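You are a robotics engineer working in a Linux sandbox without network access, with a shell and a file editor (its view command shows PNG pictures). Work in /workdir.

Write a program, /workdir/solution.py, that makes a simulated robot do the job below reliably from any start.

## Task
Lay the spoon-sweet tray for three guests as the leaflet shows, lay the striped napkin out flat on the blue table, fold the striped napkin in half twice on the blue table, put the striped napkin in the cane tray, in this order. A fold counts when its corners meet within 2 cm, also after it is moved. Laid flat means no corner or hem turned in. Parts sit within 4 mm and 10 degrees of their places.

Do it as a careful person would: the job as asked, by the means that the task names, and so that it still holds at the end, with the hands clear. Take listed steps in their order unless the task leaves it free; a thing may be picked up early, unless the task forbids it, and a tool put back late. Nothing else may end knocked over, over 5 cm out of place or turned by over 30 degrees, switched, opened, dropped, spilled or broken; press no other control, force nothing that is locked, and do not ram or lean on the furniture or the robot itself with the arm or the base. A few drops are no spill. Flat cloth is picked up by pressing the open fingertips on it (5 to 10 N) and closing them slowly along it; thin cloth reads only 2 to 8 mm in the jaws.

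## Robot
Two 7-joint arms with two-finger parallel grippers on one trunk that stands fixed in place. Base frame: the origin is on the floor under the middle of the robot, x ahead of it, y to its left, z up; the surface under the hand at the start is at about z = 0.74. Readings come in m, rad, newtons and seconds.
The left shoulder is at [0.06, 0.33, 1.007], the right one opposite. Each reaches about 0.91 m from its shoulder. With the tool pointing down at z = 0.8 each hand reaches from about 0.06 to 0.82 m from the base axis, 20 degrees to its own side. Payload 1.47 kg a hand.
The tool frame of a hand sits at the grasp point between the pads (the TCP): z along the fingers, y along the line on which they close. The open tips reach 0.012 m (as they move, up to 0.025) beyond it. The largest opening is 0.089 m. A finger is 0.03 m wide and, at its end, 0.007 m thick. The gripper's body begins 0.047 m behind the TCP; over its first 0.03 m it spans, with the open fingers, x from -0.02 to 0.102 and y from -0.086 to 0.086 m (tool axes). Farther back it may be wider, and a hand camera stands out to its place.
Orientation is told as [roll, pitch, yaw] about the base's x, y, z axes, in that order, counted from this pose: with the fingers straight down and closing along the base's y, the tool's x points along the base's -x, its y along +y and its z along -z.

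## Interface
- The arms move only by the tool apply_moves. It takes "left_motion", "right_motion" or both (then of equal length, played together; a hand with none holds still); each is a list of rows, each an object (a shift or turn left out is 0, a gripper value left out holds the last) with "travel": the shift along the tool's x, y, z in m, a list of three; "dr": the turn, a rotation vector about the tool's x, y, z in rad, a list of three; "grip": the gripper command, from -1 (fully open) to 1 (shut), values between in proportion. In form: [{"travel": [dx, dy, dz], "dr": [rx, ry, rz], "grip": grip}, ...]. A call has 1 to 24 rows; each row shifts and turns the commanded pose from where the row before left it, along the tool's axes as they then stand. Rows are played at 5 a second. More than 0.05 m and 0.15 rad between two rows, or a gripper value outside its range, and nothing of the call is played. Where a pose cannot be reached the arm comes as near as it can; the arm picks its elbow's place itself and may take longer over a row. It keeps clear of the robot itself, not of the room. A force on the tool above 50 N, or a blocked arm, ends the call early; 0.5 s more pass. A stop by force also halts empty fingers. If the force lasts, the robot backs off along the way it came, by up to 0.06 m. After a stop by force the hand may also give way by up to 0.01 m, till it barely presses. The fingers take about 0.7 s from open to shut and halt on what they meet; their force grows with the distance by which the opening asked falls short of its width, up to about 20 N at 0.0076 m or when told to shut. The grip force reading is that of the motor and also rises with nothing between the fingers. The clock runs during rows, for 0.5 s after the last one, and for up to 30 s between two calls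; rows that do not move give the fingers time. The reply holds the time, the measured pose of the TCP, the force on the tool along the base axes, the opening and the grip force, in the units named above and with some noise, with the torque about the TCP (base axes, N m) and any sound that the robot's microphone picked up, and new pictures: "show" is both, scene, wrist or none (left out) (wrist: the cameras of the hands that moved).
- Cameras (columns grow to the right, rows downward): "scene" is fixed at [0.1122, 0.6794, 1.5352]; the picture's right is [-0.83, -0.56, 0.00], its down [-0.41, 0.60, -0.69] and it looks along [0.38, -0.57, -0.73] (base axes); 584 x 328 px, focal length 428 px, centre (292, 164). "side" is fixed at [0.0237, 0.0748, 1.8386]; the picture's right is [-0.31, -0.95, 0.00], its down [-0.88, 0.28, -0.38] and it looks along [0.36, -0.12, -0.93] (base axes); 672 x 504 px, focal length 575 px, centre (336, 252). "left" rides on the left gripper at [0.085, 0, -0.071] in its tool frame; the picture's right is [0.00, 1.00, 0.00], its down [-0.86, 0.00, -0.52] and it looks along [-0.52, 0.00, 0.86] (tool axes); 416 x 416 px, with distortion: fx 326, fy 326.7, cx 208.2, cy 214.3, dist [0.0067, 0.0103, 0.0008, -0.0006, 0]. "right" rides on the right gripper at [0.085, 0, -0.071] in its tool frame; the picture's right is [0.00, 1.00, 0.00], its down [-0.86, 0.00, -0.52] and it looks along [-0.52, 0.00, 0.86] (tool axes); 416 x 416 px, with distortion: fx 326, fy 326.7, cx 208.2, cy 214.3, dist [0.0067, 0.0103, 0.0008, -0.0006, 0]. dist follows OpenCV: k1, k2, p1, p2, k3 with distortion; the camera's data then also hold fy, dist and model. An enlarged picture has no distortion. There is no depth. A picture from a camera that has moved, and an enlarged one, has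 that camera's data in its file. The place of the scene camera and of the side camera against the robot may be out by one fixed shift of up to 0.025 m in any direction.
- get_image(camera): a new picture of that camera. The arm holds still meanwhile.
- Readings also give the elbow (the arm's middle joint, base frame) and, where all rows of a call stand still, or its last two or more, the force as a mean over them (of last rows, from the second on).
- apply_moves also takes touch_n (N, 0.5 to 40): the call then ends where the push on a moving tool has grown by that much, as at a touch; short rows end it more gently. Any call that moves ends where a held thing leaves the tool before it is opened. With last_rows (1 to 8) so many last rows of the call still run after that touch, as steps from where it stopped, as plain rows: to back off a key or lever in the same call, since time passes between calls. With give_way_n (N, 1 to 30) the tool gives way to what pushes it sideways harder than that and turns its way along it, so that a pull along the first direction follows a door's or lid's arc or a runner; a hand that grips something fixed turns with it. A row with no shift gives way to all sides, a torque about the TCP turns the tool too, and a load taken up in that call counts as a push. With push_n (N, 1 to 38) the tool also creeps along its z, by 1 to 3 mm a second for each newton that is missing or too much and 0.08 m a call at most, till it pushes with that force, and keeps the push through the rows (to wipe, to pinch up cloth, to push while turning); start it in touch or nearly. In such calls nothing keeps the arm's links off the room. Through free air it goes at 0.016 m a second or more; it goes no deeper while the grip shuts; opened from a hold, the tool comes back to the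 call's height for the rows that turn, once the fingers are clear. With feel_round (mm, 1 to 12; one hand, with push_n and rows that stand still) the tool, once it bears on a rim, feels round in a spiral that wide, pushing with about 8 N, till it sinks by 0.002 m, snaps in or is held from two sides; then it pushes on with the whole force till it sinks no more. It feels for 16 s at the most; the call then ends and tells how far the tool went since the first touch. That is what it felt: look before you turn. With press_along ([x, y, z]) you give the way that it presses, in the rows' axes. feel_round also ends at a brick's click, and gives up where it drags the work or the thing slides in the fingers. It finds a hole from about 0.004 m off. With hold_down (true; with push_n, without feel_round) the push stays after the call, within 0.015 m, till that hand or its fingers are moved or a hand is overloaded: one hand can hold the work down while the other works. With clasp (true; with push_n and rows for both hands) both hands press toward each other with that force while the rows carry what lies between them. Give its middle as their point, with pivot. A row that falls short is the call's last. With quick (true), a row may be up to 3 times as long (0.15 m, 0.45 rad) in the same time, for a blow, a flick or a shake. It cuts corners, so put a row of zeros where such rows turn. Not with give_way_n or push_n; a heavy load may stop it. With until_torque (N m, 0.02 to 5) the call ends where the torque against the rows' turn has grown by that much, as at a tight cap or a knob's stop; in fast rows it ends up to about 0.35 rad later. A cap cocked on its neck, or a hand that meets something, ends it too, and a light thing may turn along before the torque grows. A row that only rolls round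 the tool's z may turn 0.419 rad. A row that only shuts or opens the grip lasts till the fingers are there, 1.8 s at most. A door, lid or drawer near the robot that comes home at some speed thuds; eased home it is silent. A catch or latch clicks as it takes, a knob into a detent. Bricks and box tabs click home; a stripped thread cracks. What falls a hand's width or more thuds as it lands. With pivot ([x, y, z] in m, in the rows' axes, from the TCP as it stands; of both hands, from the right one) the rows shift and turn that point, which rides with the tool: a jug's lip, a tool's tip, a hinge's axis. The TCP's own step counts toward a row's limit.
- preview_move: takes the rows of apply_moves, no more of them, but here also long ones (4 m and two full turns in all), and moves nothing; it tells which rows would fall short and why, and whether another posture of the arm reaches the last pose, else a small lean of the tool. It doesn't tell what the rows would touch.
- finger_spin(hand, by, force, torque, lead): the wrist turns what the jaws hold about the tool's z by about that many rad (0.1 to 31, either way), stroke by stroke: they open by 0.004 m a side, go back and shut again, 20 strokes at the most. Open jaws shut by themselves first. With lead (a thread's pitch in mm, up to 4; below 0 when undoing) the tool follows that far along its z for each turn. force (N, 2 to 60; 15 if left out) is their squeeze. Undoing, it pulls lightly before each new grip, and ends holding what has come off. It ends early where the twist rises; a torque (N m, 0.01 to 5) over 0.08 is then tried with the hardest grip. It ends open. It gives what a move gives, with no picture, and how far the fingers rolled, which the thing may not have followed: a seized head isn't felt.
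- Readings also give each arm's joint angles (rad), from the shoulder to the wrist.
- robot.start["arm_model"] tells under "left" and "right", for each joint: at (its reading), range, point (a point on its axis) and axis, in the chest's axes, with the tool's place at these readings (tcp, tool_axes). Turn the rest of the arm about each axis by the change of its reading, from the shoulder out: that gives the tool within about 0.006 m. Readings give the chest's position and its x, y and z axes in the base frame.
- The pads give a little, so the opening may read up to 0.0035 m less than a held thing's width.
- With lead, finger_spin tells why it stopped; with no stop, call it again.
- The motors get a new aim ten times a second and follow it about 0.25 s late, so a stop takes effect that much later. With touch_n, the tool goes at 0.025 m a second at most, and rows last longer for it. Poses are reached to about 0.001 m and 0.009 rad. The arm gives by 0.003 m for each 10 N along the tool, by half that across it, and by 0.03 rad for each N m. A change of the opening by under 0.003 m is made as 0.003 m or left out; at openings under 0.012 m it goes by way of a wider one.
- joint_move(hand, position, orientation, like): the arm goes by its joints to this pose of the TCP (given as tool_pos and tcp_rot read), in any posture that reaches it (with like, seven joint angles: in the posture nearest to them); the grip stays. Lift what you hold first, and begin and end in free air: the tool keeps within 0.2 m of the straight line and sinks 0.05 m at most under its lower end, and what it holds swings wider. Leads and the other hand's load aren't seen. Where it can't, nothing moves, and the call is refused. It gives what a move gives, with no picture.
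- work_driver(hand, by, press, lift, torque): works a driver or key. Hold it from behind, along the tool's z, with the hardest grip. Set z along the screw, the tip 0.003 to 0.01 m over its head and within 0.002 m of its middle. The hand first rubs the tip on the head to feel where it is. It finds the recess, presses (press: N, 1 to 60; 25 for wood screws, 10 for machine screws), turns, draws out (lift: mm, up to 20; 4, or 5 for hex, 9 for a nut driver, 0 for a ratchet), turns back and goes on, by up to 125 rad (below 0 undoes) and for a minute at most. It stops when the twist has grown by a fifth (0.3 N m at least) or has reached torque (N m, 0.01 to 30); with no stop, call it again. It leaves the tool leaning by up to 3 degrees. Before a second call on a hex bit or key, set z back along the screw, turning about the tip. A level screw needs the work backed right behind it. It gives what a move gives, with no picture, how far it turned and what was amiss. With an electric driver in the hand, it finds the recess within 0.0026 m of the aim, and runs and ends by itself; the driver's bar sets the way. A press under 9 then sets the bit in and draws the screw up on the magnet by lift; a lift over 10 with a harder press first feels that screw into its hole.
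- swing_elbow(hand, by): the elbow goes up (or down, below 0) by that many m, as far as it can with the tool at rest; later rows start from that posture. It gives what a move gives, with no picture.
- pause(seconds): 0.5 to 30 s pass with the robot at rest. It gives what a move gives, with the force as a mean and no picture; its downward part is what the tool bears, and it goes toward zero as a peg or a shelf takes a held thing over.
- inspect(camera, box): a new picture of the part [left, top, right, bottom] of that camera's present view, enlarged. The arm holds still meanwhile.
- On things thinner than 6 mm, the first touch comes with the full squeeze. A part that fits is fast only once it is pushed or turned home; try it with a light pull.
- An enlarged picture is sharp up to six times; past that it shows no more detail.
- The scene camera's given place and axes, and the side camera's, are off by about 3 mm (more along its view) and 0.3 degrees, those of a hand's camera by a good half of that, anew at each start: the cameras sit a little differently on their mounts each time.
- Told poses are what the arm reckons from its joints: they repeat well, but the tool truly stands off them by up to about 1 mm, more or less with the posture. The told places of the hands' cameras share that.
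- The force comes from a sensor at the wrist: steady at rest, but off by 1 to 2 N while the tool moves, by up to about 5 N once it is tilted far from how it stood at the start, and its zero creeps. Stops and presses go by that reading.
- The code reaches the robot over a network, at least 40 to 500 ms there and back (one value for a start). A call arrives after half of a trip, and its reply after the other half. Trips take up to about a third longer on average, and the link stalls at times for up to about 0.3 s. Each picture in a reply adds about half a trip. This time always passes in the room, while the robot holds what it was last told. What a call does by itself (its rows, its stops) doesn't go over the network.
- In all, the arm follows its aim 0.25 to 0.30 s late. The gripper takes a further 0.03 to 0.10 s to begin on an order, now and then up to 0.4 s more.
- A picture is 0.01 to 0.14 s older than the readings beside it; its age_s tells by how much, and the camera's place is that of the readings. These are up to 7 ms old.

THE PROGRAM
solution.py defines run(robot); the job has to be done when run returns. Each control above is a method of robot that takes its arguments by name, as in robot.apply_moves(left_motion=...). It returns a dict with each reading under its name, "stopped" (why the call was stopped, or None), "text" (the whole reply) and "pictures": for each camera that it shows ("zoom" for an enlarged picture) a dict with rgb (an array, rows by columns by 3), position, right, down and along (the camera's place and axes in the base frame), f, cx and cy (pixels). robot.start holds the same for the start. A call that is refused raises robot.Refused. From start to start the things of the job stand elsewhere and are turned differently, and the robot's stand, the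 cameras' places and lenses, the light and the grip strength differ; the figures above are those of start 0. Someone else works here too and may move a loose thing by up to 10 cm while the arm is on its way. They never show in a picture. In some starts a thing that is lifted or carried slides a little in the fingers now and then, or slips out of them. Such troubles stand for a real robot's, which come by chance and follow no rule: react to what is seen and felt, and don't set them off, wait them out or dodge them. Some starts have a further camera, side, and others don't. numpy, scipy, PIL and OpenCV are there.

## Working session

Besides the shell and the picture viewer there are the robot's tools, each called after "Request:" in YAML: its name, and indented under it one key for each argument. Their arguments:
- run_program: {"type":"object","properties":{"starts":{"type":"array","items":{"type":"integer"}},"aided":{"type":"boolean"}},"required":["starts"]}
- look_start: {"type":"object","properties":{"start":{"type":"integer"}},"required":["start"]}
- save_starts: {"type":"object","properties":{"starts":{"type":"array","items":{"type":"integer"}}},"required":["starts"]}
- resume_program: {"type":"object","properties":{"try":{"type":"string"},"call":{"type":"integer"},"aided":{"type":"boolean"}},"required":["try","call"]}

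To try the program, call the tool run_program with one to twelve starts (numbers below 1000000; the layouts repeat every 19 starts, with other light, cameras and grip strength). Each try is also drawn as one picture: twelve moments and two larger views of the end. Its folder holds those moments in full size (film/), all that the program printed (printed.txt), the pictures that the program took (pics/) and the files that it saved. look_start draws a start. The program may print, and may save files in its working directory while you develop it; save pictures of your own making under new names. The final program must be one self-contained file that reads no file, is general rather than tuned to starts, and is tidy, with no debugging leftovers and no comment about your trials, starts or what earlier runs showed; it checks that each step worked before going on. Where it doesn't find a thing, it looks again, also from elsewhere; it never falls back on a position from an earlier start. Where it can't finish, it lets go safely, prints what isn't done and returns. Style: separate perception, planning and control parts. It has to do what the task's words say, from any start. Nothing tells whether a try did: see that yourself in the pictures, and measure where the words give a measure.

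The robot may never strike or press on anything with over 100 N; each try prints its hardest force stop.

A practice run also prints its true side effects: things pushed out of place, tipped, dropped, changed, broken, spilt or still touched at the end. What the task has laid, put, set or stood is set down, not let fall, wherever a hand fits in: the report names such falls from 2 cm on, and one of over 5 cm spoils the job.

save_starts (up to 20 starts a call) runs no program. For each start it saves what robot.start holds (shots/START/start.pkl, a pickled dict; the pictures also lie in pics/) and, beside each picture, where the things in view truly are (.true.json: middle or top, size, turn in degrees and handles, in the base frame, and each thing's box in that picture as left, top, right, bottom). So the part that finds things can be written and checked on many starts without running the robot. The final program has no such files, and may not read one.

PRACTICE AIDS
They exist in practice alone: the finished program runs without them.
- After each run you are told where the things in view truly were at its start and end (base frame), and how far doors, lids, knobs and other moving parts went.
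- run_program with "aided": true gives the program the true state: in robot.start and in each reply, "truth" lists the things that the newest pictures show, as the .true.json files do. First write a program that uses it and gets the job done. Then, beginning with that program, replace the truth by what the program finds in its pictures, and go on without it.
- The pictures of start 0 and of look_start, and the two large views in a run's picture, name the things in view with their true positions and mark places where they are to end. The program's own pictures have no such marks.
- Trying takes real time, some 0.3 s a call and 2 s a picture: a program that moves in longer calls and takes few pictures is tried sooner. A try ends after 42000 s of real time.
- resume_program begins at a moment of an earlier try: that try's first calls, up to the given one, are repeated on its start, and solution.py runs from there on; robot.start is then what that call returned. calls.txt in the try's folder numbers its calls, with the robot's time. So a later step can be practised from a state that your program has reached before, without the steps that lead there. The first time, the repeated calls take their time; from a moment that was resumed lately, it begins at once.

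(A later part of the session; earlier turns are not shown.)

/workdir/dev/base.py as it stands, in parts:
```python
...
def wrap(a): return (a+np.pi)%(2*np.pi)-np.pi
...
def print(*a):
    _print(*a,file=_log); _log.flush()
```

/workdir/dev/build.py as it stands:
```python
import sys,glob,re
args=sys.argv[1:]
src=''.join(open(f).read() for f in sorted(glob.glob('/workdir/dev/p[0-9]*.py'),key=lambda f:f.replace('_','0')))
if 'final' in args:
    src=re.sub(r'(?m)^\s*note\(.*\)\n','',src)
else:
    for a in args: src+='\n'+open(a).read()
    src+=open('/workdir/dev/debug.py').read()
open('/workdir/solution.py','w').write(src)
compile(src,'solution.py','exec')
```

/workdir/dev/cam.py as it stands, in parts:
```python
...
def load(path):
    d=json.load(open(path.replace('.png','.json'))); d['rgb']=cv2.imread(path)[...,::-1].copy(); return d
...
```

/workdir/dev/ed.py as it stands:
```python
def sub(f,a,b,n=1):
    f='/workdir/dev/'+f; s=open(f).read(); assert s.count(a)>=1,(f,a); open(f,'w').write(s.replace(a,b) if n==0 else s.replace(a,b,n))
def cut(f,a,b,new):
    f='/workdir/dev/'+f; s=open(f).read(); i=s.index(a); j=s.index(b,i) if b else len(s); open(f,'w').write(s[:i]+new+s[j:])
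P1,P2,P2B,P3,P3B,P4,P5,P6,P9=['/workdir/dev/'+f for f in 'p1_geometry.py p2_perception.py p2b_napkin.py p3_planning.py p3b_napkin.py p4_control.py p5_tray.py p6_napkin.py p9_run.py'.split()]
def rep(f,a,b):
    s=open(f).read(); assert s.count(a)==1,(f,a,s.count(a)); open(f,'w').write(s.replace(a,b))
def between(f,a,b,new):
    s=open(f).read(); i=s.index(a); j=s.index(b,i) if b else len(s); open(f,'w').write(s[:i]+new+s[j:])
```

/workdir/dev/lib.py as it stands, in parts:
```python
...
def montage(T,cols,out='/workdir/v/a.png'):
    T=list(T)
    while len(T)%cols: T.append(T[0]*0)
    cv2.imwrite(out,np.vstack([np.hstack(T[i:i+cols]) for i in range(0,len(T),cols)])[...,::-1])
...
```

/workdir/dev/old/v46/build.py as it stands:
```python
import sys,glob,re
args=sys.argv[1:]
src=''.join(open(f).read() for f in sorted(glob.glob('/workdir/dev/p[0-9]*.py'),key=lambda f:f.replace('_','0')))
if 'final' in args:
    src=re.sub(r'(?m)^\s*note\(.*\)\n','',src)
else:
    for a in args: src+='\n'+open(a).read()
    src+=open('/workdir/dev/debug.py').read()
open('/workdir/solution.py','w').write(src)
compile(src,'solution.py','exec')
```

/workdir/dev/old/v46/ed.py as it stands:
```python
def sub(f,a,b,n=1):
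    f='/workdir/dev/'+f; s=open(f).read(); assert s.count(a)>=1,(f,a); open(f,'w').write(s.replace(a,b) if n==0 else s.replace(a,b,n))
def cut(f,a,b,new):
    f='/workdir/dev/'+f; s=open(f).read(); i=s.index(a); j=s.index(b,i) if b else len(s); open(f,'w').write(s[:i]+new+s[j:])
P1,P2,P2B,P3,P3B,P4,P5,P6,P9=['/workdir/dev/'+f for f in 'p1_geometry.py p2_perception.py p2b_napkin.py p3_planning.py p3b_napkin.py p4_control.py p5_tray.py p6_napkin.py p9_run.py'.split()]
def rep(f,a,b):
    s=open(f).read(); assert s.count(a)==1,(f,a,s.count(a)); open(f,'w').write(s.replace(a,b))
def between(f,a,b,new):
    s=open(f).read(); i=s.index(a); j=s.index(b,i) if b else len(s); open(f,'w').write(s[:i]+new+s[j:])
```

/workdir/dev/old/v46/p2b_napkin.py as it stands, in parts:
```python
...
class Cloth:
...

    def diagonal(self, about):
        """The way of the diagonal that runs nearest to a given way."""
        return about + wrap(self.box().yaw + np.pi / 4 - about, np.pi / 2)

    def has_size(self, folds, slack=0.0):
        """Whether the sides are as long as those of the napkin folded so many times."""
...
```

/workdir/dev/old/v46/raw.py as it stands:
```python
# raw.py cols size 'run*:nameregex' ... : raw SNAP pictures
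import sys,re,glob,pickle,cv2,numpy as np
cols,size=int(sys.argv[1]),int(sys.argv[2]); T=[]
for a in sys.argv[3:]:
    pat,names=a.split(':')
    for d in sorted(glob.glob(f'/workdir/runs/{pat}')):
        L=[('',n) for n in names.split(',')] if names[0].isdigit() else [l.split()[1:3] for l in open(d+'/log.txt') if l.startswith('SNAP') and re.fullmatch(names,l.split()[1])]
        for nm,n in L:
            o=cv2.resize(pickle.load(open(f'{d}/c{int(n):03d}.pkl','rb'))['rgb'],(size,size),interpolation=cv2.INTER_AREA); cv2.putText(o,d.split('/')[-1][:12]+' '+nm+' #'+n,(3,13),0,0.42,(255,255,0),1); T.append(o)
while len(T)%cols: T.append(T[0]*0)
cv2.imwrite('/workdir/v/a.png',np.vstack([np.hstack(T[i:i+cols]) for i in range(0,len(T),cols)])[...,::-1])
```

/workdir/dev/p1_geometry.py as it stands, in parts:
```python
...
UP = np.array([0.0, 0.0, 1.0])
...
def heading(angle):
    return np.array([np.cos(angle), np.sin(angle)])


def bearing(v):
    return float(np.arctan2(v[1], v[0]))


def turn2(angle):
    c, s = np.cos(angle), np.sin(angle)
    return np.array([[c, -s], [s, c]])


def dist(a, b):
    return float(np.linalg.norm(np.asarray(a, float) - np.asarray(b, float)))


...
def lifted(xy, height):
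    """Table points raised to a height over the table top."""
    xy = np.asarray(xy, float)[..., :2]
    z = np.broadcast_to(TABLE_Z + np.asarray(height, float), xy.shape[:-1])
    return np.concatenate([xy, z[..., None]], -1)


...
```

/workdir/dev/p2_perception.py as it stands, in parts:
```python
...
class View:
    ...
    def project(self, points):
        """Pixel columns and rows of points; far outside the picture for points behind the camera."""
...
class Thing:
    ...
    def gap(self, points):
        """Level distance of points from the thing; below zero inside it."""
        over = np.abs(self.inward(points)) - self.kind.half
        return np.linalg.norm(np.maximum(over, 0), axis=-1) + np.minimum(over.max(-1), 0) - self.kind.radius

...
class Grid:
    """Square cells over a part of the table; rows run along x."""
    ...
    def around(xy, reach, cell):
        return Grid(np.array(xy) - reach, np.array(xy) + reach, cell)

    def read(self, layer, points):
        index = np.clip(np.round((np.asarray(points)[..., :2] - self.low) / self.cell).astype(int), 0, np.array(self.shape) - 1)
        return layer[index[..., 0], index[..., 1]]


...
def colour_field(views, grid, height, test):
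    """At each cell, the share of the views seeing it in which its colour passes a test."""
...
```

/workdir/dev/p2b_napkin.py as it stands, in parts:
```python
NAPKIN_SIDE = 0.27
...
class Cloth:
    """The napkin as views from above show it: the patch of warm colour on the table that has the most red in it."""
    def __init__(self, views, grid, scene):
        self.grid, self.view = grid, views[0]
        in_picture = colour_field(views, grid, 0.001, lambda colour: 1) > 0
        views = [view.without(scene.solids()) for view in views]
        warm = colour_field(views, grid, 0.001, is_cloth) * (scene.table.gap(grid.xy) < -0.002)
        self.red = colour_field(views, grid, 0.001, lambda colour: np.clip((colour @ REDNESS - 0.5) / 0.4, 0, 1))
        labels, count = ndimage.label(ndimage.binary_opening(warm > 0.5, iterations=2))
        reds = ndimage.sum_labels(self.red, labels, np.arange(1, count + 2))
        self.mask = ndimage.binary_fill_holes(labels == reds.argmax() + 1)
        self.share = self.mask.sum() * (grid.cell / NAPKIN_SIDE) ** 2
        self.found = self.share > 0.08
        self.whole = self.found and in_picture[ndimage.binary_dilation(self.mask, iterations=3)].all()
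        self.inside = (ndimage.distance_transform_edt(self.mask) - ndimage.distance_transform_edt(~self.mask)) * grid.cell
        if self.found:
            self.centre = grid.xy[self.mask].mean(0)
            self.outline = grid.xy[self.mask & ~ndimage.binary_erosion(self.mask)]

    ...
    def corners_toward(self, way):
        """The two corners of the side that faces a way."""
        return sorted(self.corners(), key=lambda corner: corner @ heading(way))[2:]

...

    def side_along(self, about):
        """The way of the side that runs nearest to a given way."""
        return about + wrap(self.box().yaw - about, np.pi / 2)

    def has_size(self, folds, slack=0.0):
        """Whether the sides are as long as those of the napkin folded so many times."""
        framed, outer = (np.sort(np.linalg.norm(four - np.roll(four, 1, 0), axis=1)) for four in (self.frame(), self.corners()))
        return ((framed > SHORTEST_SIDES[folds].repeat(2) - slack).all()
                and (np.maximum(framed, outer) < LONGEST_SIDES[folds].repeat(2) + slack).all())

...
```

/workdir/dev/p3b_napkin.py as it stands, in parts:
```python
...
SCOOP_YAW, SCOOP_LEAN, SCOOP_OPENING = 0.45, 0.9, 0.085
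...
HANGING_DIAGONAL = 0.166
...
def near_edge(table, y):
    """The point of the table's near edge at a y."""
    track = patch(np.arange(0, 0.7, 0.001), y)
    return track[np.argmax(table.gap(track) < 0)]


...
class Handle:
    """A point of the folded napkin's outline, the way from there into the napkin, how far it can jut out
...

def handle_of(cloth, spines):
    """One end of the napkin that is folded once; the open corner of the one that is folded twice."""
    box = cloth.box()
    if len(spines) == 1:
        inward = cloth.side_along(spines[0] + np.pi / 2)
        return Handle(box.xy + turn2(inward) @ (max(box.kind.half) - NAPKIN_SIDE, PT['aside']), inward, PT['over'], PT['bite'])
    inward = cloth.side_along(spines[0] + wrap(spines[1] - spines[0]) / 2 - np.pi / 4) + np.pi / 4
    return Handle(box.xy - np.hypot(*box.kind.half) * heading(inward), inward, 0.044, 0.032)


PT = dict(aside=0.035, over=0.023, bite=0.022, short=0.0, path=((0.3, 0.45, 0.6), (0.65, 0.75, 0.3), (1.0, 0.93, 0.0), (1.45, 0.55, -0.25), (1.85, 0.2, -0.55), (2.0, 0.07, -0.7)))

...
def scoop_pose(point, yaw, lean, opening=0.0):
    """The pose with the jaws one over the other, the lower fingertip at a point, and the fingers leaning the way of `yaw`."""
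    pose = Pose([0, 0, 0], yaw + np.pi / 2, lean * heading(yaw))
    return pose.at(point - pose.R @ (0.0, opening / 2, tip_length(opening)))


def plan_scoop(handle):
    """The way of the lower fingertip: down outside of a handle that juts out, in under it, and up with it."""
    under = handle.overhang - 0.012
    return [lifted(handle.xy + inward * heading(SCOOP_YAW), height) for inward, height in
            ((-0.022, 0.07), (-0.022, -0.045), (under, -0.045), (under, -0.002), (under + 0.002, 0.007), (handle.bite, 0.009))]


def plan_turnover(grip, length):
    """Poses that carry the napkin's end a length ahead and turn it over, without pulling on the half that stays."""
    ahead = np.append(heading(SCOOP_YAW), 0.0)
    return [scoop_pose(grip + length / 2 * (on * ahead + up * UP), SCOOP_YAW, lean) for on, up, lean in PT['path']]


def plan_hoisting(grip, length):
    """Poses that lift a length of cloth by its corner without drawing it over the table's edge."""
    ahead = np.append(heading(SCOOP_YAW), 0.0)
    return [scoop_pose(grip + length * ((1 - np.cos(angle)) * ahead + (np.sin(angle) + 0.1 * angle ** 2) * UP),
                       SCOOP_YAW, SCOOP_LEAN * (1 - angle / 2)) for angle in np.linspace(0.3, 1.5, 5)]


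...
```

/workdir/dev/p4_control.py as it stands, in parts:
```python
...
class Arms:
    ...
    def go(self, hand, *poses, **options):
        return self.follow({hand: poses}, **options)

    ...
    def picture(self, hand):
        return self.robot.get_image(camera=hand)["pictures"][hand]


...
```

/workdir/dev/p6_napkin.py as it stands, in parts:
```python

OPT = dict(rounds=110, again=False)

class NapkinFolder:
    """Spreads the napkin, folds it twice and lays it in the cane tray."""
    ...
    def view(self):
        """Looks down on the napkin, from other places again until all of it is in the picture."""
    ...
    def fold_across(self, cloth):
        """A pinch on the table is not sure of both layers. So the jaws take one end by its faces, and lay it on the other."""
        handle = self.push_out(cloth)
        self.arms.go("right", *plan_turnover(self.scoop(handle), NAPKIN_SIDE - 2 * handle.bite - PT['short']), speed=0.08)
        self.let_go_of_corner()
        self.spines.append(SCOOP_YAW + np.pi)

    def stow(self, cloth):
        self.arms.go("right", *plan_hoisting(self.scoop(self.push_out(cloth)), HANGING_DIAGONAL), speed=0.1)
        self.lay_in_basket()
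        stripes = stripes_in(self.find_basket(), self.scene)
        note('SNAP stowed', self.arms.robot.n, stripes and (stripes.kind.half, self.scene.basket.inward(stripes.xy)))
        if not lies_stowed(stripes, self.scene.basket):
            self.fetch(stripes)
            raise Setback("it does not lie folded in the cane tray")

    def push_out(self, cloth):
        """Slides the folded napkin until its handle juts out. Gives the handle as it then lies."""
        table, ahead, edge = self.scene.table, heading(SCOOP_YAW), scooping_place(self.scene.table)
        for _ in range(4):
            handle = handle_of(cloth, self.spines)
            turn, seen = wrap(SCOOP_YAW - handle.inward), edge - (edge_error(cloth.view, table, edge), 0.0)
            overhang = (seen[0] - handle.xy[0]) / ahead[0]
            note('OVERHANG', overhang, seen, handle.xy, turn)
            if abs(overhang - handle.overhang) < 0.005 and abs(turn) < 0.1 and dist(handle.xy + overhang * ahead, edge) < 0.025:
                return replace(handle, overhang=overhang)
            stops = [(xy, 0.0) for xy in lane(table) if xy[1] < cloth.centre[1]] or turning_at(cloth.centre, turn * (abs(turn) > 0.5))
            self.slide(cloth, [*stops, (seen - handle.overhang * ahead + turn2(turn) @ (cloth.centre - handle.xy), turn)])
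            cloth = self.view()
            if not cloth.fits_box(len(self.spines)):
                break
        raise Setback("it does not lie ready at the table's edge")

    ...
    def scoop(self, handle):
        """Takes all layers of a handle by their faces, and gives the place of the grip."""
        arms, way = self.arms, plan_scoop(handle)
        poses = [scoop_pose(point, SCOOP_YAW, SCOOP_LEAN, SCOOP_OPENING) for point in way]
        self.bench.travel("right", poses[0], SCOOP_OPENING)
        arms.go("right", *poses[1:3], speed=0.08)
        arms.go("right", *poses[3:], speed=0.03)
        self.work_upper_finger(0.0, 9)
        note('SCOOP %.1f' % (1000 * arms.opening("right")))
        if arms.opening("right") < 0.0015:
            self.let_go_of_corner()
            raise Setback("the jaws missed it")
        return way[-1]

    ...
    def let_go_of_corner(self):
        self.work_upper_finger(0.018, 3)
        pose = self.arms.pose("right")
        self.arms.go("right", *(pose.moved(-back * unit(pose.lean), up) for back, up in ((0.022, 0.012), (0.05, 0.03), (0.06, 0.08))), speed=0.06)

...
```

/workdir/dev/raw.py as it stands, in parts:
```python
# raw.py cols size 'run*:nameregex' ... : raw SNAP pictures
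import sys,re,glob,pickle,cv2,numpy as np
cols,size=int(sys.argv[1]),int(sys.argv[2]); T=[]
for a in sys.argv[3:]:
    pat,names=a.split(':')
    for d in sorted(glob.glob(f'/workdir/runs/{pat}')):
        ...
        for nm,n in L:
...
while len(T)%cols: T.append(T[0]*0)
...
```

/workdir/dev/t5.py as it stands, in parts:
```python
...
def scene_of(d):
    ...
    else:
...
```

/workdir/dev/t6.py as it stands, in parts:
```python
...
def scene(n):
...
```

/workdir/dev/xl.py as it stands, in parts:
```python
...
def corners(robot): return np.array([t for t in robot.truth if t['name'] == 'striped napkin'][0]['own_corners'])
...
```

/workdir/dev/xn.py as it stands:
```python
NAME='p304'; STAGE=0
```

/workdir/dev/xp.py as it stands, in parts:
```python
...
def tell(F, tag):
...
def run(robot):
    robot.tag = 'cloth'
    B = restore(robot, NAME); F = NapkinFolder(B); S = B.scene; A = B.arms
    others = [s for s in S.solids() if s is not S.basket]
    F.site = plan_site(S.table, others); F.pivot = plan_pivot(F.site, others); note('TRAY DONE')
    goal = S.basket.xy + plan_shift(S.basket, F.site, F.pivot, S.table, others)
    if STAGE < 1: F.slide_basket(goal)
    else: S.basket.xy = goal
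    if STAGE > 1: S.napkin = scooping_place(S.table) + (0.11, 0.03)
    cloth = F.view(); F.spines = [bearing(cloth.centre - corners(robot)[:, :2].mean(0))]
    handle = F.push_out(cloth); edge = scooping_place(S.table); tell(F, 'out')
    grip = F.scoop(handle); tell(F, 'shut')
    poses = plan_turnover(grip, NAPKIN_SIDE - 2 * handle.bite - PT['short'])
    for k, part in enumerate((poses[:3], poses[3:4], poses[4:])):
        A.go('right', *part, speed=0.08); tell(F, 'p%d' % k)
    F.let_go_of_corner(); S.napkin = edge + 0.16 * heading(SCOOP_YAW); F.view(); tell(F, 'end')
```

View /workdir/v/a.png

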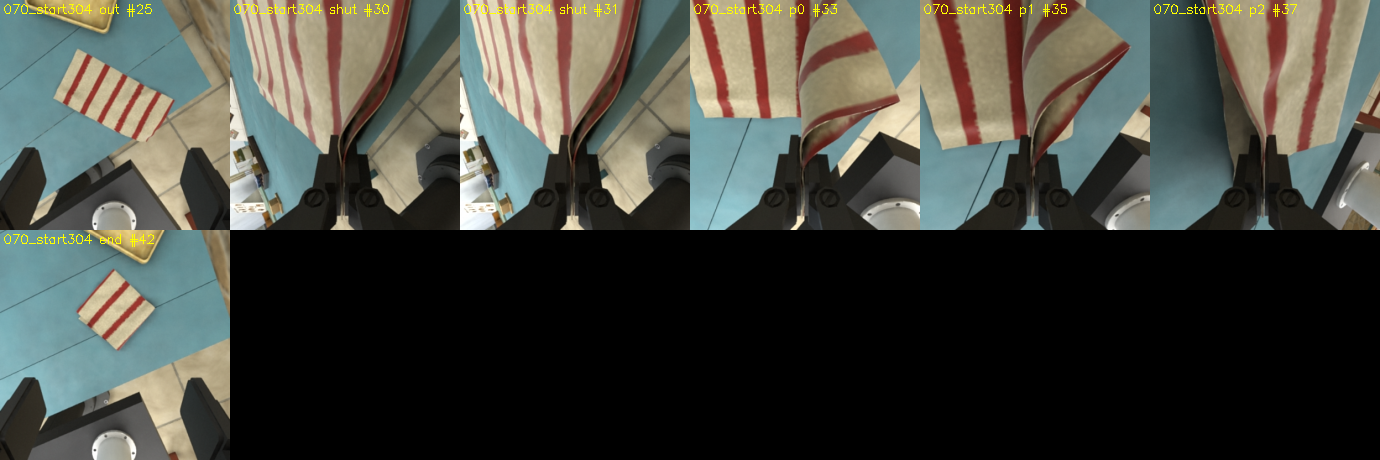

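```bash
cd /workdir/dev; python3 - <<'E'
from ed import *
between(P3B,'def handle_of','PT = dict','''def end_handle(cloth, spine, length):
    """The end of the napkin that is folded once, beside its open corners. The open side has a known length,
    and is on the left for one who looks into the napkin."""
    near, far = sorted(cloth.corners_toward(spine + np.pi), key=lambda corner: corner @ heading(spine + np.pi / 2))
    inward = bearing(far - near)
    return Handle(far - turn2(inward) @ (length, PT['aside']), inward, PT['over'], PT['bite'])


def corner_handle(cloth, spines):
    """The open corner of the napkin that is folded twice."""
    box, inward = cloth.box(), cloth.diagonal(spines[0] + wrap(spines[1] - spines[0]) / 2)
    return Handle(box.xy - np.hypot(*box.kind.half) * heading(inward), inward, 0.044, 0.032)


''')
between(P2B,'    def side_along','    def has_size','''    def diagonal(self, about):
        """The way of the diagonal that runs nearest to a given way."""
        return about + wrap(self.box().yaw + np.pi / 4 - about, np.pi / 2)

''')
rep(P3B,"aside=0.035, over=0.023, bite=0.022, short=0.0,","aside=0.03, over=0.026, bite=0.026, short=0.003,")
rep(P3B,"handle.xy + inward * heading(SCOOP_YAW), height) for inward, height in","handle.xy + inward * heading(handle.inward), height) for inward, height in")
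between(P3B,'def plan_turnover','def plan_hoisting','''def plan_turnover(grip, way, length):
    """Poses that carry the napkin's end a length along a way and turn it over, without pulling on the half that stays."""
    ahead = np.append(heading(way), 0.0)
    return [scoop_pose(grip + length / 2 * (on * ahead + up * UP), way, lean) for on, up, lean in PT['path']]


''')
rep(P6,'''        handle = self.push_out(cloth)
        self.arms.go("right", *plan_turnover(self.scoop(handle), NAPKIN_SIDE - 2 * handle.bite - PT['short']), speed=0.08)
        self.let_go_of_corner()
        self.spines.append(SCOOP_YAW + np.pi)
''','''        length = dist(*cloth.corners_toward(self.spines[0] + np.pi))
        handle = self.push_out(cloth, lambda cloth: end_handle(cloth, self.spines[0], length))
        self.arms.go("right", *plan_turnover(self.scoop(handle), handle.inward, length - 2 * handle.bite - PT['short']), speed=0.08)
        self.let_go_of_corner()
        self.spines = [handle.inward - np.pi / 2, handle.inward + np.pi]
        self.scene.napkin = handle.xy + turn2(handle.inward) @ (0.75 * length, -0.04)
''')
rep(P6,'''        self.arms.go("right", *plan_hoisting(self.scoop(self.push_out(cloth)), HANGING_DIAGONAL), speed=0.1)''','''        handle = self.push_out(cloth, lambda cloth: corner_handle(cloth, self.spines))
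        self.arms.go("right", *plan_hoisting(self.scoop(handle), HANGING_DIAGONAL), speed=0.1)''')
rep(P6,"def push_out(self, cloth):","def push_out(self, cloth, handle_of):")
rep(P6,"handle_of(cloth, self.spines)","handle_of(cloth)")
rep(P6,"scoop_pose(point, SCOOP_YAW, SCOOP_LEAN, SCOOP_OPENING) for point in way]","scoop_pose(point, handle.inward, SCOOP_LEAN, SCOOP_OPENING) for point in way]")
between('xp.py','    handle = F.push_out',None,'''    F.fold_across(cloth); cloth = F.view(); tell(F, 'end')
    F.stow(cloth); tell(F, 'stowed')
_sc = NapkinFolder.scoop
def _scoop(self, handle):
    tell(self, 'out'); g = _sc(self, handle); return g
NapkinFolder.scoop = _scoop
''')
E
python3 build.py xl.py xn.py xp.py
```

```text
(no output)
```

Request:
resume_program:
  try: "067_start304"
  call: 430
  aided: true

```text
start 304: the program ran to its end; ended at 873 s after 64 calls; force stops 0; side effects: none; picture: runs/071_start304/film.png
truly, at the start (base frame, m): serving tray middle [0.536, 0.117, 0.761], turned -98.0 degrees; guest glass middle [0.41, 0.405, 0.778], turned 129.0 degrees; sweet dish middle [0.271, 0.227, 0.756], turned 111.0 degrees; sweet fork middle [0.344, 0.09, 0.8], turned -78.0 degrees; guest glass middle [0.54, 0.428, 0.778], turned 31.0 degrees; sweet dish middle [0.361, 0.3, 0.756], turned -75.0 degrees; sweet fork middle [0.349, 0.066, 0.8], turned -78.0 degrees; guest glass middle [0.496, 0.326, 0.778], turned 56.0 degrees; sweet dish middle [0.449, -0.097, 0.756], turned -111.0 degrees; sweet fork middle [0.359, 0.044, 0.8], turned -78.0 degrees; fig sweet jar middle [0.374, 0.199, 0.774], turned 131.0 degrees; striped napkin middle [0.468, -0.205, 0.755], its own corners [[0.357, -0.154, 0.741], [0.399, -0.19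, 0.741], [0.548, -0.212, 0.741], [0.526, -0.111, 0.742]], 32% lying open; blue table top [0.605, -0.05, 0.74], turned 90.0 degrees; cane tray top [0.466, -0.45, 0.745], turned 128.0 degrees; fork block middle [0.352, 0.067, 0.757], turned -78.0 degrees; cane tray middle [0.466, -0.45, 0.751], turned -52.0 degrees
truly, at the end (base frame, m): serving tray middle [0.536, 0.117, 0.761], turned -98.0 degrees; guest glass middle [0.586, 0.215, 0.786], turned 50.0 degrees; sweet dish middle [0.517, 0.225, 0.764], turned -3.0 degrees; sweet fork middle [0.492, 0.046, 0.808], turned 82.0 degrees; guest glass middle [0.578, 0.15, 0.786], turned -47.0 degrees; sweet dish middle [0.508, 0.159, 0.764], turned -128.0 degrees; sweet fork middle [0.486, 0.0, 0.808], turned -98.0 degrees; guest glass middle [0.568, 0.086, 0.786], turned 4.0 degrees; sweet dish middle [0.5, 0.096, 0.764], turned -119.0 degrees; sweet fork middle [0.489, 0.023, 0.808], turned -98.0 degrees; fig sweet jar middle [0.557, 0.012, 0.782], turned 123.0 degrees; striped napkin middle [0.618, -0.62, 0.748], its own corners [[0.617, -0.704, 0.753], [0.611, -0.715, 0.746], [0.604, -0.719, 0.749], [0.614, -0.706, 0.752]], 28% lying open; blue table top [0.605, -0.05, 0.74], turned 90.0 degrees; cane tray top [0.611, -0.622, 0.745], turned 128.0 degrees; cane tray middle [0.611, -0.622, 0.751], turned -52.0 degrees
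```

```bash
cd /workdir/dev; grep -v '^  #' ../runs/071_start304/log.txt | cut -c1-200 | tail -n +5;  python3 raw.py 6 230 '071*:out|shut|p.|end|stowed'
```

```text
SNAP view 14 share 0.53 box [141 284] d 4 T 0.5 [268, 12, 278, 2, 280, 266] z [5 1 4 5]
OVERHANG -0.134 [ 0.233 -0.545] [ 0.3537 -0.3742] -1.0992
TURN right -1.0992 0.0138
SNAP view 24 share 0.51 box [143 283] d 16 T 0.51 [266, 12, 275, 4, 278, 263] z [-11   1   4  -8]
OVERHANG 0.0288 [ 0.233 -0.545] [ 0.2071 -0.5549] -0.0136
SNAP out 25  -24   20 -11| 242   33   1| 254   33   4| -21   21  -8 E278 w88.8
SNAP shut 30   26    0   20|-193  143   29|-200  153   28|  26    1   20 E273 w2.0
SCOOP 2.0
SNAP view 36 share 0.28 box [142 145] d 6 T 0.27 [11, 12, 7, 2, 9, 11] z [7 1 4 5]
SNAP end 37  250   27   7| 243   34   1| 254   34   4| 251   28   5 E12 w88.8
OVERHANG -0.233 [ 0.234 -0.545] [ 0.4438 -0.3998] 2.3569
TURN right 2.3569 0.0139
UNWIND right [-0.714, -0.96, 0.014, 2.492, 0.012, 1.26, -0.009]
SNAP view 48 share 0.25 box [144 147] d 19 T 0.27 [16, 16, 9, 3, 11, 16] z [  3 -10  -4   1]
OVERHANG 0.0425 [ 0.233 -0.545] [ 0.1947 -0.5627] -0.0077
SNAP out 49  -26   -2   3| -21  -10 -10| -34   -2  -4| -28    0   1 E16 w88.8
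SNAP shut 54   25    3    1|  21    1   -7|  30    1   -0|  25    2    2 E11 w3.6
SCOOP 3.6
   refresh cane tray [ 0.6122 -0.6205] [0. 0.] 0.0 0.0
STOW P(0.6015 -0.7032 h0.0381 y3.01 l0.10,0.74) -0.0442
   refresh cane tray [ 0.6124 -0.6204] [0.0002 0.    ] -0.0004 1.0
SNAP stowed 63 (array([0.0509, 0.0675]), array([0.001 , 0.0012]))
SNAP stowed 64  281 -312  13| 271 -320   6| 263 -320   9| 278 -313  12 E20 w88.8
```

View /workdir/v/a.png

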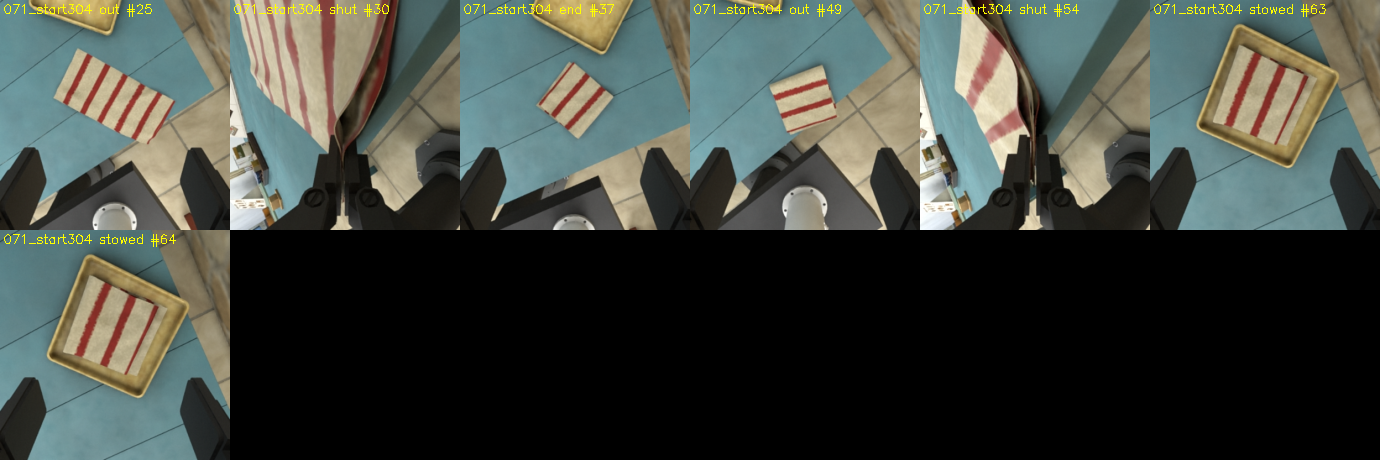

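```bash
cd /workdir/dev; grep -E '^  #(5[3-9]|6[0-3]) ' ../runs/071_start304/log.txt | cut -c1-250; for d in ../runs/06[67]*; do grep -E 'SNAP (shut|laid)|STOW' $d/log.txt | grep -B2 laid | cut -c1-120; done | grep -v '^--' | head -70
```

```text
  #53 t851/305 work_upper_finger<_w<scoop R P(0.2071 -0.5569 h0.0252 y2.02 l0.81,0.39) F[0.2,0.7,0.4] w0.0036 g8
  #54 pic right show<_w<scoop [[0.207,-0.556,0.766],[0.212,-0.562,0.762],[0.203,-0.559,0.768],[0.206,-0.555,0.765]] 0.26
  #55 t854/322 stow R P(0.3564 -0.4832 h0.2361 y2.02 l0.21,0.10) F[-0.4,0.1,-0.6] w0.0036 g7
  #56 t858/334 lay_in_basket<stow R P(0.5362 -0.7023 h0.2553 y0.82 l0.00,-0.00) F[-0.9,0.5,-0.5] w0.0036 g7
  #57 pic right look<lay_in_basket<stow [[0.536,-0.704,0.995],[0.531,-0.706,0.992],[0.535,-0.703,1.001],[0.537,-0.702,0.995]] 0.08
  #58 t864/366 lay_in_basket<stow R P(0.6214 -0.5439 h0.1905 y3.01 l0.04,0.32) F[-0.8,1.3,-0.6] w0.0036 g7
  #59 t866/390 lay_in_basket<stow R P(0.6053 -0.6624 h0.0858 y3.01 l0.09,0.69) F[-0.9,0.7,-0.6] w0.0036 g7 right hand out of reach, appro..the arm can: row 10 (row 10: the arm is stretched; short by 0.003 m and 0.0 rad)
  #60 t868/400 work_upper_finger<_w<let_go_of_corner R P(0.6061 -0.6569 h0.0913 y3.01 l0.09,0.69) F[-0.7,0.5,-0.3] w0.0185 g0
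  #61 t869/401 let_go_of_corner<lay_in_basket<stow R P(0.6042 -0.6637 h0.0944 y3.01 l0.09,0.69) F[-0.6,0.8,-0.2] w0.0185 g0 right hand out of reach, appro..s the arm can: row 2 (row 2: the arm is stretched; short by 0.009 m and 0.0 rad)
  #62 t873/404 travel<find_basket<stow R P(0.5912 -0.6093 h0.2330 y2.66 l0.31,-0.16) F[-0.5,0.3,-0.9] w0.0888 g0
  #63 pic right look<find_basket<stow [[0.617,-0.704,0.753],[0.611,-0.715,0.746],[0.604,-0.719,0.749],[0.614,-0.706,0.752]] 0.28
SNAP shut 464   16    2  -11|   8    1   15|  27    2    9|  23    3    3 E27 w3.2
STOW P(0.5425 -0.5260 h0.0381 y8.26 l0.69,0.30) 0.03
SNAP laid 474 -186  -17  120|-183    6  124|-181   -9  129|-182   -7  120 E24 w88.7
SNAP shut 758   32    3   -6|  15    1   -2|  19    0    3|  21    1    8 E18 w3.5
STOW P(0.4855 -0.6764 h0.0381 y2.98 l0.12,0.74) 0.0522
SNAP laid 768 -215  -46   14|-222  -42   19|-221  -43   23|-219  -43   28 E15 w88.7
SNAP shut 595   31    2    2|  31    2   -0|  20    1   -1|  24    1    6 E11 w3.6
STOW P(0.3992 -0.7278 h0.0381 y2.55 l0.42,0.62) 0.0838
SNAP laid 605 -208  -57   46|-200  -52   40|-213  -50   45|-208  -53   50 E14 w88.9
SNAP shut 659   19    1   -5|  21    1    4|  24    2    7|  25    3    1 E13 w3.7
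STOW P(0.5350 -0.5270 h0.0381 y2.53 l0.43,0.61) 0.0675
SNAP laid 669 -198  -45   86|-196  -43   91|-194  -43   94|-191  -40   88 E9 w88.3
SNAP shut 444   13    0   -2|  19    0   13|  28    3    2|  25    3   -7 E21 w3.6
STOW P(0.4358 -0.6490 h0.0381 y8.05 l0.74,0.14) 0.0369
SNAP laid 454 -188  -18  115|-182  -11  125|-185  -21  125|-187  -24  114 E17 w88.5
SNAP shut 495   33    2    1|  22    1   -4|  32    1    3|  31    2    8 E15 w3.6
STOW P(0.5393 -0.7140 h0.0381 y2.42 l0.50,0.56) 0.0326
SNAP laid 505 -197  -56   75|-203  -59   72|-200  -59   77|-198  -56   81 E11 w88.4
SNAP shut 723   29    3    4|  27    2   15|  30    1    6|   8    1   -2 E25 w3.6
STOW P(0.5393 -0.7142 h0.0381 y2.42 l0.50,0.56) 0.0324
SNAP laid 733 -196  -51   74|-191  -49   82|-196  -56   78|-205  -39   69 E22 w88.8
SNAP shut 661   25    1   -4|  27    2    1|  33    2    0|  32    3   -7 E10 w3.6
STOW P(0.4111 -0.6550 h0.0381 y8.40 l0.64,0.39) 0.0612
SNAP laid 671 -195  -47   92|-188  -44   94|-185  -47   96|-190  -47   88 E11 w88.8
SNAP shut 1029   -1    2   25|   2    1   15|  -1    1    0|  23    1   20 E31 w2.3
STOW P(0.5573 -0.5179 h0.0381 y8.56 l0.57,0.49) 0.0474
SNAP laid 1040 -185    3  116|-221   79  -64|-236   84  -74|-186  -16  118 E222 w88.9
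SNAP shut 729   33    2   10|  29    0   10|  15    1   14| -15  -33   -3 E61 w3.1
STOW P(0.6266 -0.5886 h0.0381 y2.98 l0.12,0.74) 0.0188
SNAP laid 740 -201  -53   52|-209  -51   56|-208  -46   56|-188    3  113 E83 w88.9
SNAP shut 926   29    2    3|  20    3    0|   9    0    9|  23    1    5 E21 w3.9
STOW P(0.4146 -0.7180 h0.0381 y2.54 l0.42,0.62) 0.0838
SNAP laid 937 -207  -54   50|-198  -41   51|-209  -43   53|-208  -51   50 E16 w88.8
```

```bash
cd /workdir/dev; cat > t89.py <<'E'
import glob,re,sys
for d in sorted(glob.glob('/workdir/runs/'+sys.argv[1])):
    L=open(d+'/log.txt').read().split('\n'); last=-99
    for i,l in enumerate(L):
        if l.startswith('SNAP shut'):
            if i-last>14:
                w=[re.search(r' w0\.0(\d+) g(\d+)',x) for x in L[i-2:i+5] if x.startswith('  #') and ' R P' in x]
                print(d[-12:].replace('_start',' '),l[10:],[(int(m[1]),int(m[2])) for m in w if m and int(m[1])<150][:2])
            last=i
E
python3 t89.py '06[3-7]*' | sed 's/  */ /g' | sort -t'w' -k2 | cut -c1-140
```

```text
067 306 742 -3 7 -12| 4 1 -2| 18 1 9| 0 2 -8 E30 w1.5 [(15, 21)]
067 304 632 -37 -21 56| -29 -7 33| 15 1 1| -41 27 -47 E113 w1.7 [(17, 23)]
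067 313 735 -17 -23 14| -6 -4 -12| 10 1 10| -24 -11 20 E37 w1.7 [(17, 28)]
067 318 880 -13 -15 12| 1 1 12| 17 1 9| 10 1 4 E34 w1.9 [(19, 27)]
067 305 773 16 1 10| 10 2 2| 9 1 -3| 10 1 10 E14 w2.0 [(20, 27)]
067 308 496 15 0 6| 11 1 1| 10 1 -9| 11 0 7 E17 w2.3 [(23, 23)]
067 315 744 14 0 -8| 10 1 7| 9 0 10| 12 1 1 E19 w2.5 [(25, 28)]
067 305 1019 16 1 7| 10 1 9| 8 1 -2| 15 2 3 E12 w2.7 [(27, 28)]
067 315 916 16 1 -1| 10 1 -6| 11 0 7| 16 1 -4 E13 w2.8 [(28, 27)]
067 308 719 18 1 -1| 19 1 -3| 17 1 1| -6 -4 3 E26 w2.9 [(29, 10)]
067 303 780 11 1 -4| 8 1 4| 15 1 2| 13 2 -1 E8 w2.9 [(29, 26)]
066 292 464 16 2 -11| 8 1 15| 27 2 9| 23 3 3 E27 w3.2 [(32, 12), (29, 10)]
063 264 331 33 1 4| 27 2 0| 17 1 -16| 7 1 9 E27 w3.2 [(32, 27), (32, 27)]
063 271 406 9 1 -19| 19 1 9| 24 3 4| 26 2 1 E30 w3.2 [(32, 28), (28, 28)]
063 278 159 24 1 -4| 24 1 3| 30 2 4| 28 3 3 E10 w3.2 [(32, 28), (32, 28)]
063 271 205 -2 -5 -29| 12 1 4| 30 1 2| 31 2 -4 E45 w3.2 [(32, 9), (28, 9)]
063 275 246 33 3 2| 16 1 -12| 29 1 8| 31 2 13 E29 w3.3 [(33, 28), (26, 28)]
063 276 400 30 0 12| 21 2 2| 14 -0 -14| 20 0 18 E33 w3.5 [(35, 10), (32, 8)]
066 294 758 32 3 -6| 15 1 -2| 19 0 3| 21 1 8 E18 w3.5 [(35, 28), (32, 28)]
066 300 495 33 2 1| 22 1 -4| 32 1 3| 31 2 8 E15 w3.6 [(36, 20), (32, 20)]
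066 300 723 29 3 4| 27 2 15| 30 1 6| 8 1 -2 E25 w3.6 [(36, 20), (32, 20)]
066 298 444 13 0 -2| 19 0 13| 28 3 2| 25 3 -7 E21 w3.6 [(36, 21), (31, 21)]
063 268 202 29 0 -5| 31 1 3| 35 2 0| 31 2 -1 E8 w3.6 [(36, 24), (32, 24)]
063 267 209 32 2 5| 25 1 7| 26 1 1| 33 3 4 E8 w3.6 [(36, 24), (33, 24)]
063 267 351 20 1 -5| 23 1 2| 27 1 2| 25 3 -2 E10 w3.6 [(36, 24), (33, 24)]
066 296 595 31 2 2| 31 2 -0| 20 1 -1| 24 1 6 E11 w3.6 [(36, 28), (32, 28)]
066 302 661 25 1 -4| 27 2 1| 33 2 0| 32 3 -7 E10 w3.6 [(36, 28), (32, 28)]
063 266 168 25 1 -8| 29 1 3| 33 2 4| 27 2 -0 E14 w3.7 [(37, 28), (31, 28)]
063 266 356 35 2 6| 30 1 5| 28 1 -8| 33 3 -2 E16 w3.7 [(37, 28), (31, 28)]
066 297 659 19 1 -5| 21 1 4| 24 2 7| 25 3 1 E13 w3.7 [(37, 28), (31, 28)]
```

```bash
cd /workdir/dev; grep -E 'SNAP view|OVERH' ../runs/067_start310/log.txt | tail -n 12 | cut -c1-130; n=$(grep -E 'SNAP view.*box \[.* 2[7-9][0-9]\]' ../runs/067_start310/log.txt | tail -1 | awk '{print $3}'); cat > t90.py <<E
from t5 import *
d='/workdir/runs/067_start310'; S=scene_of(d); v=load(f'{d}/c$n.pkl'); print(S.table.xy,S.table.yaw,S.table.kind.half, near_edge(S.table,-0.545))
t=[t for t in v.truth if t['name']=='striped napkin'][0]; S.basket.xy=np.array([0.8,-0.6])
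c=Cloth([v],Grid.around(t['centre'][:2],0.3,0.001),S)
a=cv2.resize(v.picture['rgb'],(400,400)); m=cv2.resize((c.mask[::-1,::-1]*255).astype(np.uint8),(400,400)); 
o=cv2.resize(cv2.remap(v.picture['rgb'],v.project(lifted(c.grid.xy,0.001)).astype(np.float32),None,cv2.INTER_LINEAR)[::-1,::-1],(400,400))
montage([a,o,np.dstack([m]*3)],3)
E
python3 t90.py; grep -n "def find_table" -A28 p2_perception.py; grep -n "def is_table" -A4 p2_perception.py
```

```text
SNAP view 965 share 0.28 box [144 144] d 5 T 0.27 [6, 4, 9, 5, 6, 7] z [3 2 1 1]
SNAP view 974 share 0.24 box [133 272] d 29 T 0.26 [6, 5, 11, 12, 8, 11] z [-23 -23 -27 -30]
SNAP view 976 share 0.24 box [133 275] d 28 T 0.26 [6, 5, 11, 12, 8, 11] z [-23 -23 -27 -30]
SNAP view 986 share 0.28 box [144 144] d 5 T 0.27 [7, 4, 9, 5, 8, 7] z [3 2 1 1]
SNAP view 995 share 0.25 box [134 275] d 28 T 0.26 [7, 5, 12, 12, 8, 11] z [-23 -22 -26 -29]
SNAP view 997 share 0.24 box [141 154] d 4 T 0.26 [7, 5, 12, 12, 8, 11] z [-23 -22 -26 -29]
SNAP view 1007 share 0.28 box [144 145] d 5 T 0.27 [7, 4, 9, 5, 8, 7] z [3 2 1 1]
SNAP view 1016 share 0.25 box [134 292] d 27 T 0.26 [7, 4, 11, 11, 8, 10] z [-23 -22 -25 -28]
SNAP view 1018 share 0.25 box [134 273] d 28 T 0.26 [7, 4, 11, 11, 8, 10] z [-23 -22 -25 -28]
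SNAP view 1028 share 0.28 box [144 145] d 5 T 0.27 [6, 3, 8, 4, 7, 6] z [3 2 1 1]
SNAP view 1037 share 0.25 box [134 291] d 28 T 0.26 [7, 4, 11, 11, 8, 10] z [-23 -22 -25 -28]
SNAP view 1039 share 0.25 box [134 271] d 28 T 0.26 [7, 4, 11, 11, 8, 10] z [-23 -22 -25 -28]
[ 0.6606 -0.0005] 1.5641738441121966 [0.7015 0.3331] [ 0.324 -0.545]
396:def find_table(views, grid):
397-    """The table top, as the box around the largest patch of its colour."""
398-    blue = ndimage.binary_opening(colour_field(views, grid, 0.0, is_table) > 0.7, iterations=3)
399-    labels, _ = ndimage.label(blue)
400-    return box_round(grid.xy[labels == np.argmax(np.bincount(labels[blue]))])
401-
402-
403-class Scene:
404-    """What is known about the things on the table."""
405-    AREA, BACK = ((0.12, -0.74), (1.0, 0.82)), ((0.55, -0.45), (1.2, 0.6))
406-
407-    def __init__(self):
408-        self.table = self.tray = self.block = self.basket = self.leaflet = self.napkin = None
409-        self.loose, self.seated = [], []
410-        self.forks_in_block, self.forks_in_rack = list(SLOTS), []
411-
412-    def seat(self, kind, place):
413-        return Thing(kind, self.tray.outward(place), self.tray.yaw, POCKET_FLOOR)
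414-
415-    def rack(self):
416-        return Thing(RACK, self.tray.outward(RACK_AT), self.tray.yaw)
417-
418-    def block_fork(self, slot):
419-        return Thing(FORK, self.block.outward(slot), self.block.yaw, FORK_FOOT_IN_BLOCK)
420-
421-    def rack_fork(self, slot):
422-        return Thing(FORK, self.tray.outward(RACK_AT + slot), self.tray.yaw, FORK_FOOT_IN_RACK)
423-
424-    def standing(self):
392:def is_table(colour):
393-    return (np.abs(colour @ WARMTH) < 0.22) & (np.abs(colour @ [-0.5, 1.0, -0.5]) < 0.12)
394-
395-
396-def find_table(views, grid):
```

View /workdir/v/a.png

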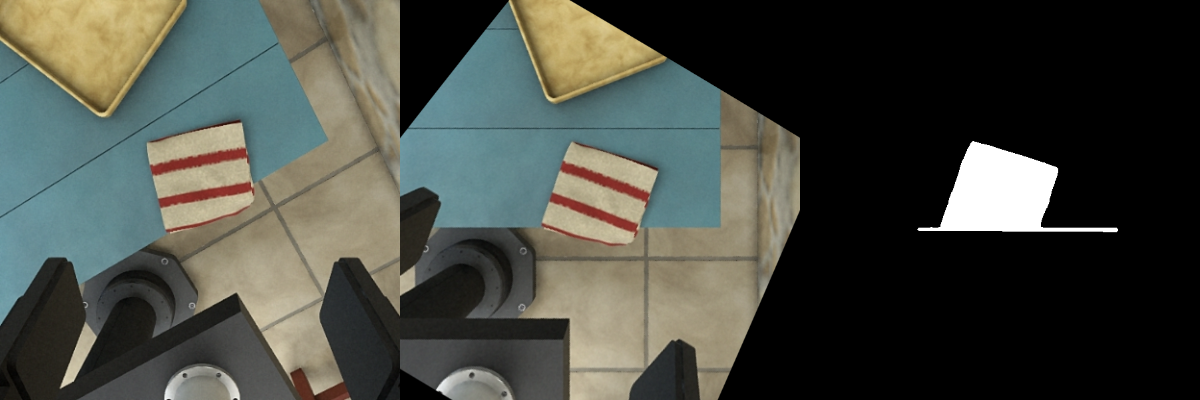

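```bash
cd /workdir/dev; python3 - <<'E'
from ed import *
rep(P2B,'''        warm = colour_field(views, grid, 0.001, is_cloth) * (scene.table.gap(grid.xy) < -0.002)
''','''        warm, gap = colour_field(views, grid, 0.001, is_cloth) > 0.5, scene.table.gap(grid.xy)
        warm = warm & (gap < -0.013) | ndimage.binary_opening(warm & (gap < -0.002), iterations=7)
''')
rep(P2B,"binary_opening(warm > 0.5, iterations=2))","binary_opening(warm, iterations=2))")
E
grep -E '^  #(77[6-9]|78[0-9]) ' ../runs/067_start317/log.txt | sed -E 's/F\[[^]]*\] //g' | cut -c1-230; echo; grep -v '^  #' ../runs/067_start307/log.txt | grep -v -E 'refresh|align' | tail -n 22 | cut -c1-170
```

```text
  #776 t1866/3541 come_over<pinch_up<crease R P(0.3878 -0.3094 h0.0423 y1.61 l-0.01,0.06) w0.0444 g0
  #777 t1869/3545 touch_down<work_jaws<pinch_up R P(0.3883 -0.3094 h0.0250 y1.61 l-0.01,0.06) w0.0444 g0 touch
  #778 t1877/3586 work_jaws<pinch_up<crease R P(0.3895 -0.3094 h0.0259 y1.61 l-0.00,0.06) w0.0037 g4
  #779 t1878/3595 crease<fold<_fold R P(0.3865 -0.3182 h0.0647 y1.61 l-0.02,0.40) w0.0037 g4
  #780 t1880/3602 travel<clamp_ridge<crease L P(0.4486 -0.1065 h0.2007 y1.73 l-0.51,0.05) w0.0644 g0 left hand out of reach, approa..ow 2: joint 4 at its end (1 is at the shoulder); short by 0.002 m and 0.052 rad)
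  #781 t1881/3606 travel<clamp_ridge<crease L P(0.4492 -0.1026 h0.2016 y1.73 l-0.51,0.05) w0.0644 g0 left hand out of reach, approa..(row 1: joint 4 at its end (1 is at the shoulder); short by 0.007 m and 0.0 rad)
  #782 t1882/3612 travel<clamp_ridge<crease L P(0.4483 -0.1061 h0.2011 y1.80 l-0.50,0.05) w0.0644 g0 left hand out of reach, approa..ow 2: joint 4 at its end (1 is at the shoulder); short by 0.002 m and 0.052 rad)
  #783 t1883/3617 travel<clamp_ridge<crease L P(0.4496 -0.1032 h0.2021 y1.80 l-0.50,0.05) w0.0644 g0 left hand out of reach, approa..(row 1: joint 4 at its end (1 is at the shoulder); short by 0.007 m and 0.0 rad)
  #784 t1885/3624 travel<clamp_ridge<crease L P(0.4492 -0.1057 h0.2019 y1.85 l-0.49,0.05) w0.0644 g0 left hand out of reach, approa..ow 2: joint 4 at its end (1 is at the shoulder); short by 0.003 m and 0.052 rad)
  #785 t1886/3629 clamp_ridge<crease<fold L P(0.4493 -0.1089 h0.1992 y1.91 l-0.49,0.05) w0.0644 g0 left hand out of reach, approa..ow 1: joint 4 at its end (1 is at the shoulder); short by 0.004 m and 0.052 rad)
  #786 pic left clamp_ridge<crease<fold [[0.256,-0.201,0.746],[0.513,-0.202,0.741],[0.509,-0.207,0.744],[0.262,-0.201,0.751]] 0.43
  #787 t1890/3650 set_opening<clamp_ridge<crease L P(0.4495 -0.1089 h0.1993 y1.91 l-0.49,0.05) w0.0000 g21
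  #788 t1893/3663 set_opening<clamp_ridge<crease L P(0.4495 -0.1089 h0.1993 y1.91 l-0.49,0.05) w0.0640 g0
  #789 t1894/3669 clamp_ridge<crease<fold L P(0.4495 -0.1121 h0.1974 y1.96 l-0.48,0.05) w0.0640 g0 left hand out of reach, approa..ow 1: joint 4 at its end (1 is at the shoulder); short by 0.005 m and 0.052 rad)

WIPE right Flaw(xy=array([0.3204, 0.0373]), outward=array([-0.6857,  0.7279]), depth=np.float64(0.011401754250991379)) 0.0298
SNAP view 1182 share 1.03 box [279 279] d 8 T 0.97 [262, 267, 260, 263, 382, 360] z [ 1 12  2 21]
WIPE right Flaw(xy=array([ 0.6375, -0.1753]), outward=array([ 0.8792, -0.4764]), depth=np.float64(0.007615773105863909)) 0.0395
SNAP view 1190 share 1.03 box [278 280] d 6 T 0.97 [267, 272, 260, 263, 382, 368] z [ 1 11  2 21]
FOLD Line(0.479 -0.069 y0.20 s0.259 h0.172) Line(0.517 -0.170 y0.00 s0.256 h0.008) 0.0113
PINCH l1.9 r1.9 0.0113 Style(opening=0.037, push=7, cover=1.0, inset=0.008, turn=0.0)
LANDING edge
STAGE H 1199 {'tips': [[0.2541, -0.0413, 0.9076], [0.2516, -0.3, 0.9076]], 'C': [[0.244, -0.039, 0.789], [0.268, -0.303, 0.803], [0.252, -0.309, 0.796], [0.227, -0.049, 0
SNAP view 1207 share 0.51 box [138 282] d 4 T 0.49 [273, 20, 262, 18, 268, 266] z [ 8  1  1 24]
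JUTS 1212 {-1.6: 13, 1.6: 46}
TURN right 1.567 0.0282
SNAP view 1222 share 0.51 box [139 279] d 6 T 0.49 [273, 17, 261, 18, 267, 267] z [ 8  1  1 24]
FOLD Line(0.467 -0.171 y0.01 s0.119 h0.170) Line(0.485 -0.170 y0.00 s0.116 h0.008) 0.0084
PINCH l4.0 0.0084 Style(opening=0.044, push=8, cover=1.0, inset=0.008, turn=0.0)
SNAP ridge 1232
PINCH l3.5 r2.9 0.0084 Style(opening=0.044, push=8, cover=1.0, inset=0.008, turn=0.0) CLAMP right 0.9
LANDING edge
STAGE H 1235 {'tips': [[0.2546, -0.1096, 0.9106], [0.2534, -0.2268, 0.9103]], 'C': [[0.241, -0.229, 0.784], [0.259, -0.216, 0.784], [0.256, -0.233, 0.79], [0.215, -0.226,
SNAP view 1244 share 0.28 box [143 148] d 9 T 0.27 [6, 20, 28, 22, 18, 26] z [11  7  1 26]
TURN right -0.3746 0.0147
RIM 0.0048 [-0.0692  0.0573]
TROUBLE time
```

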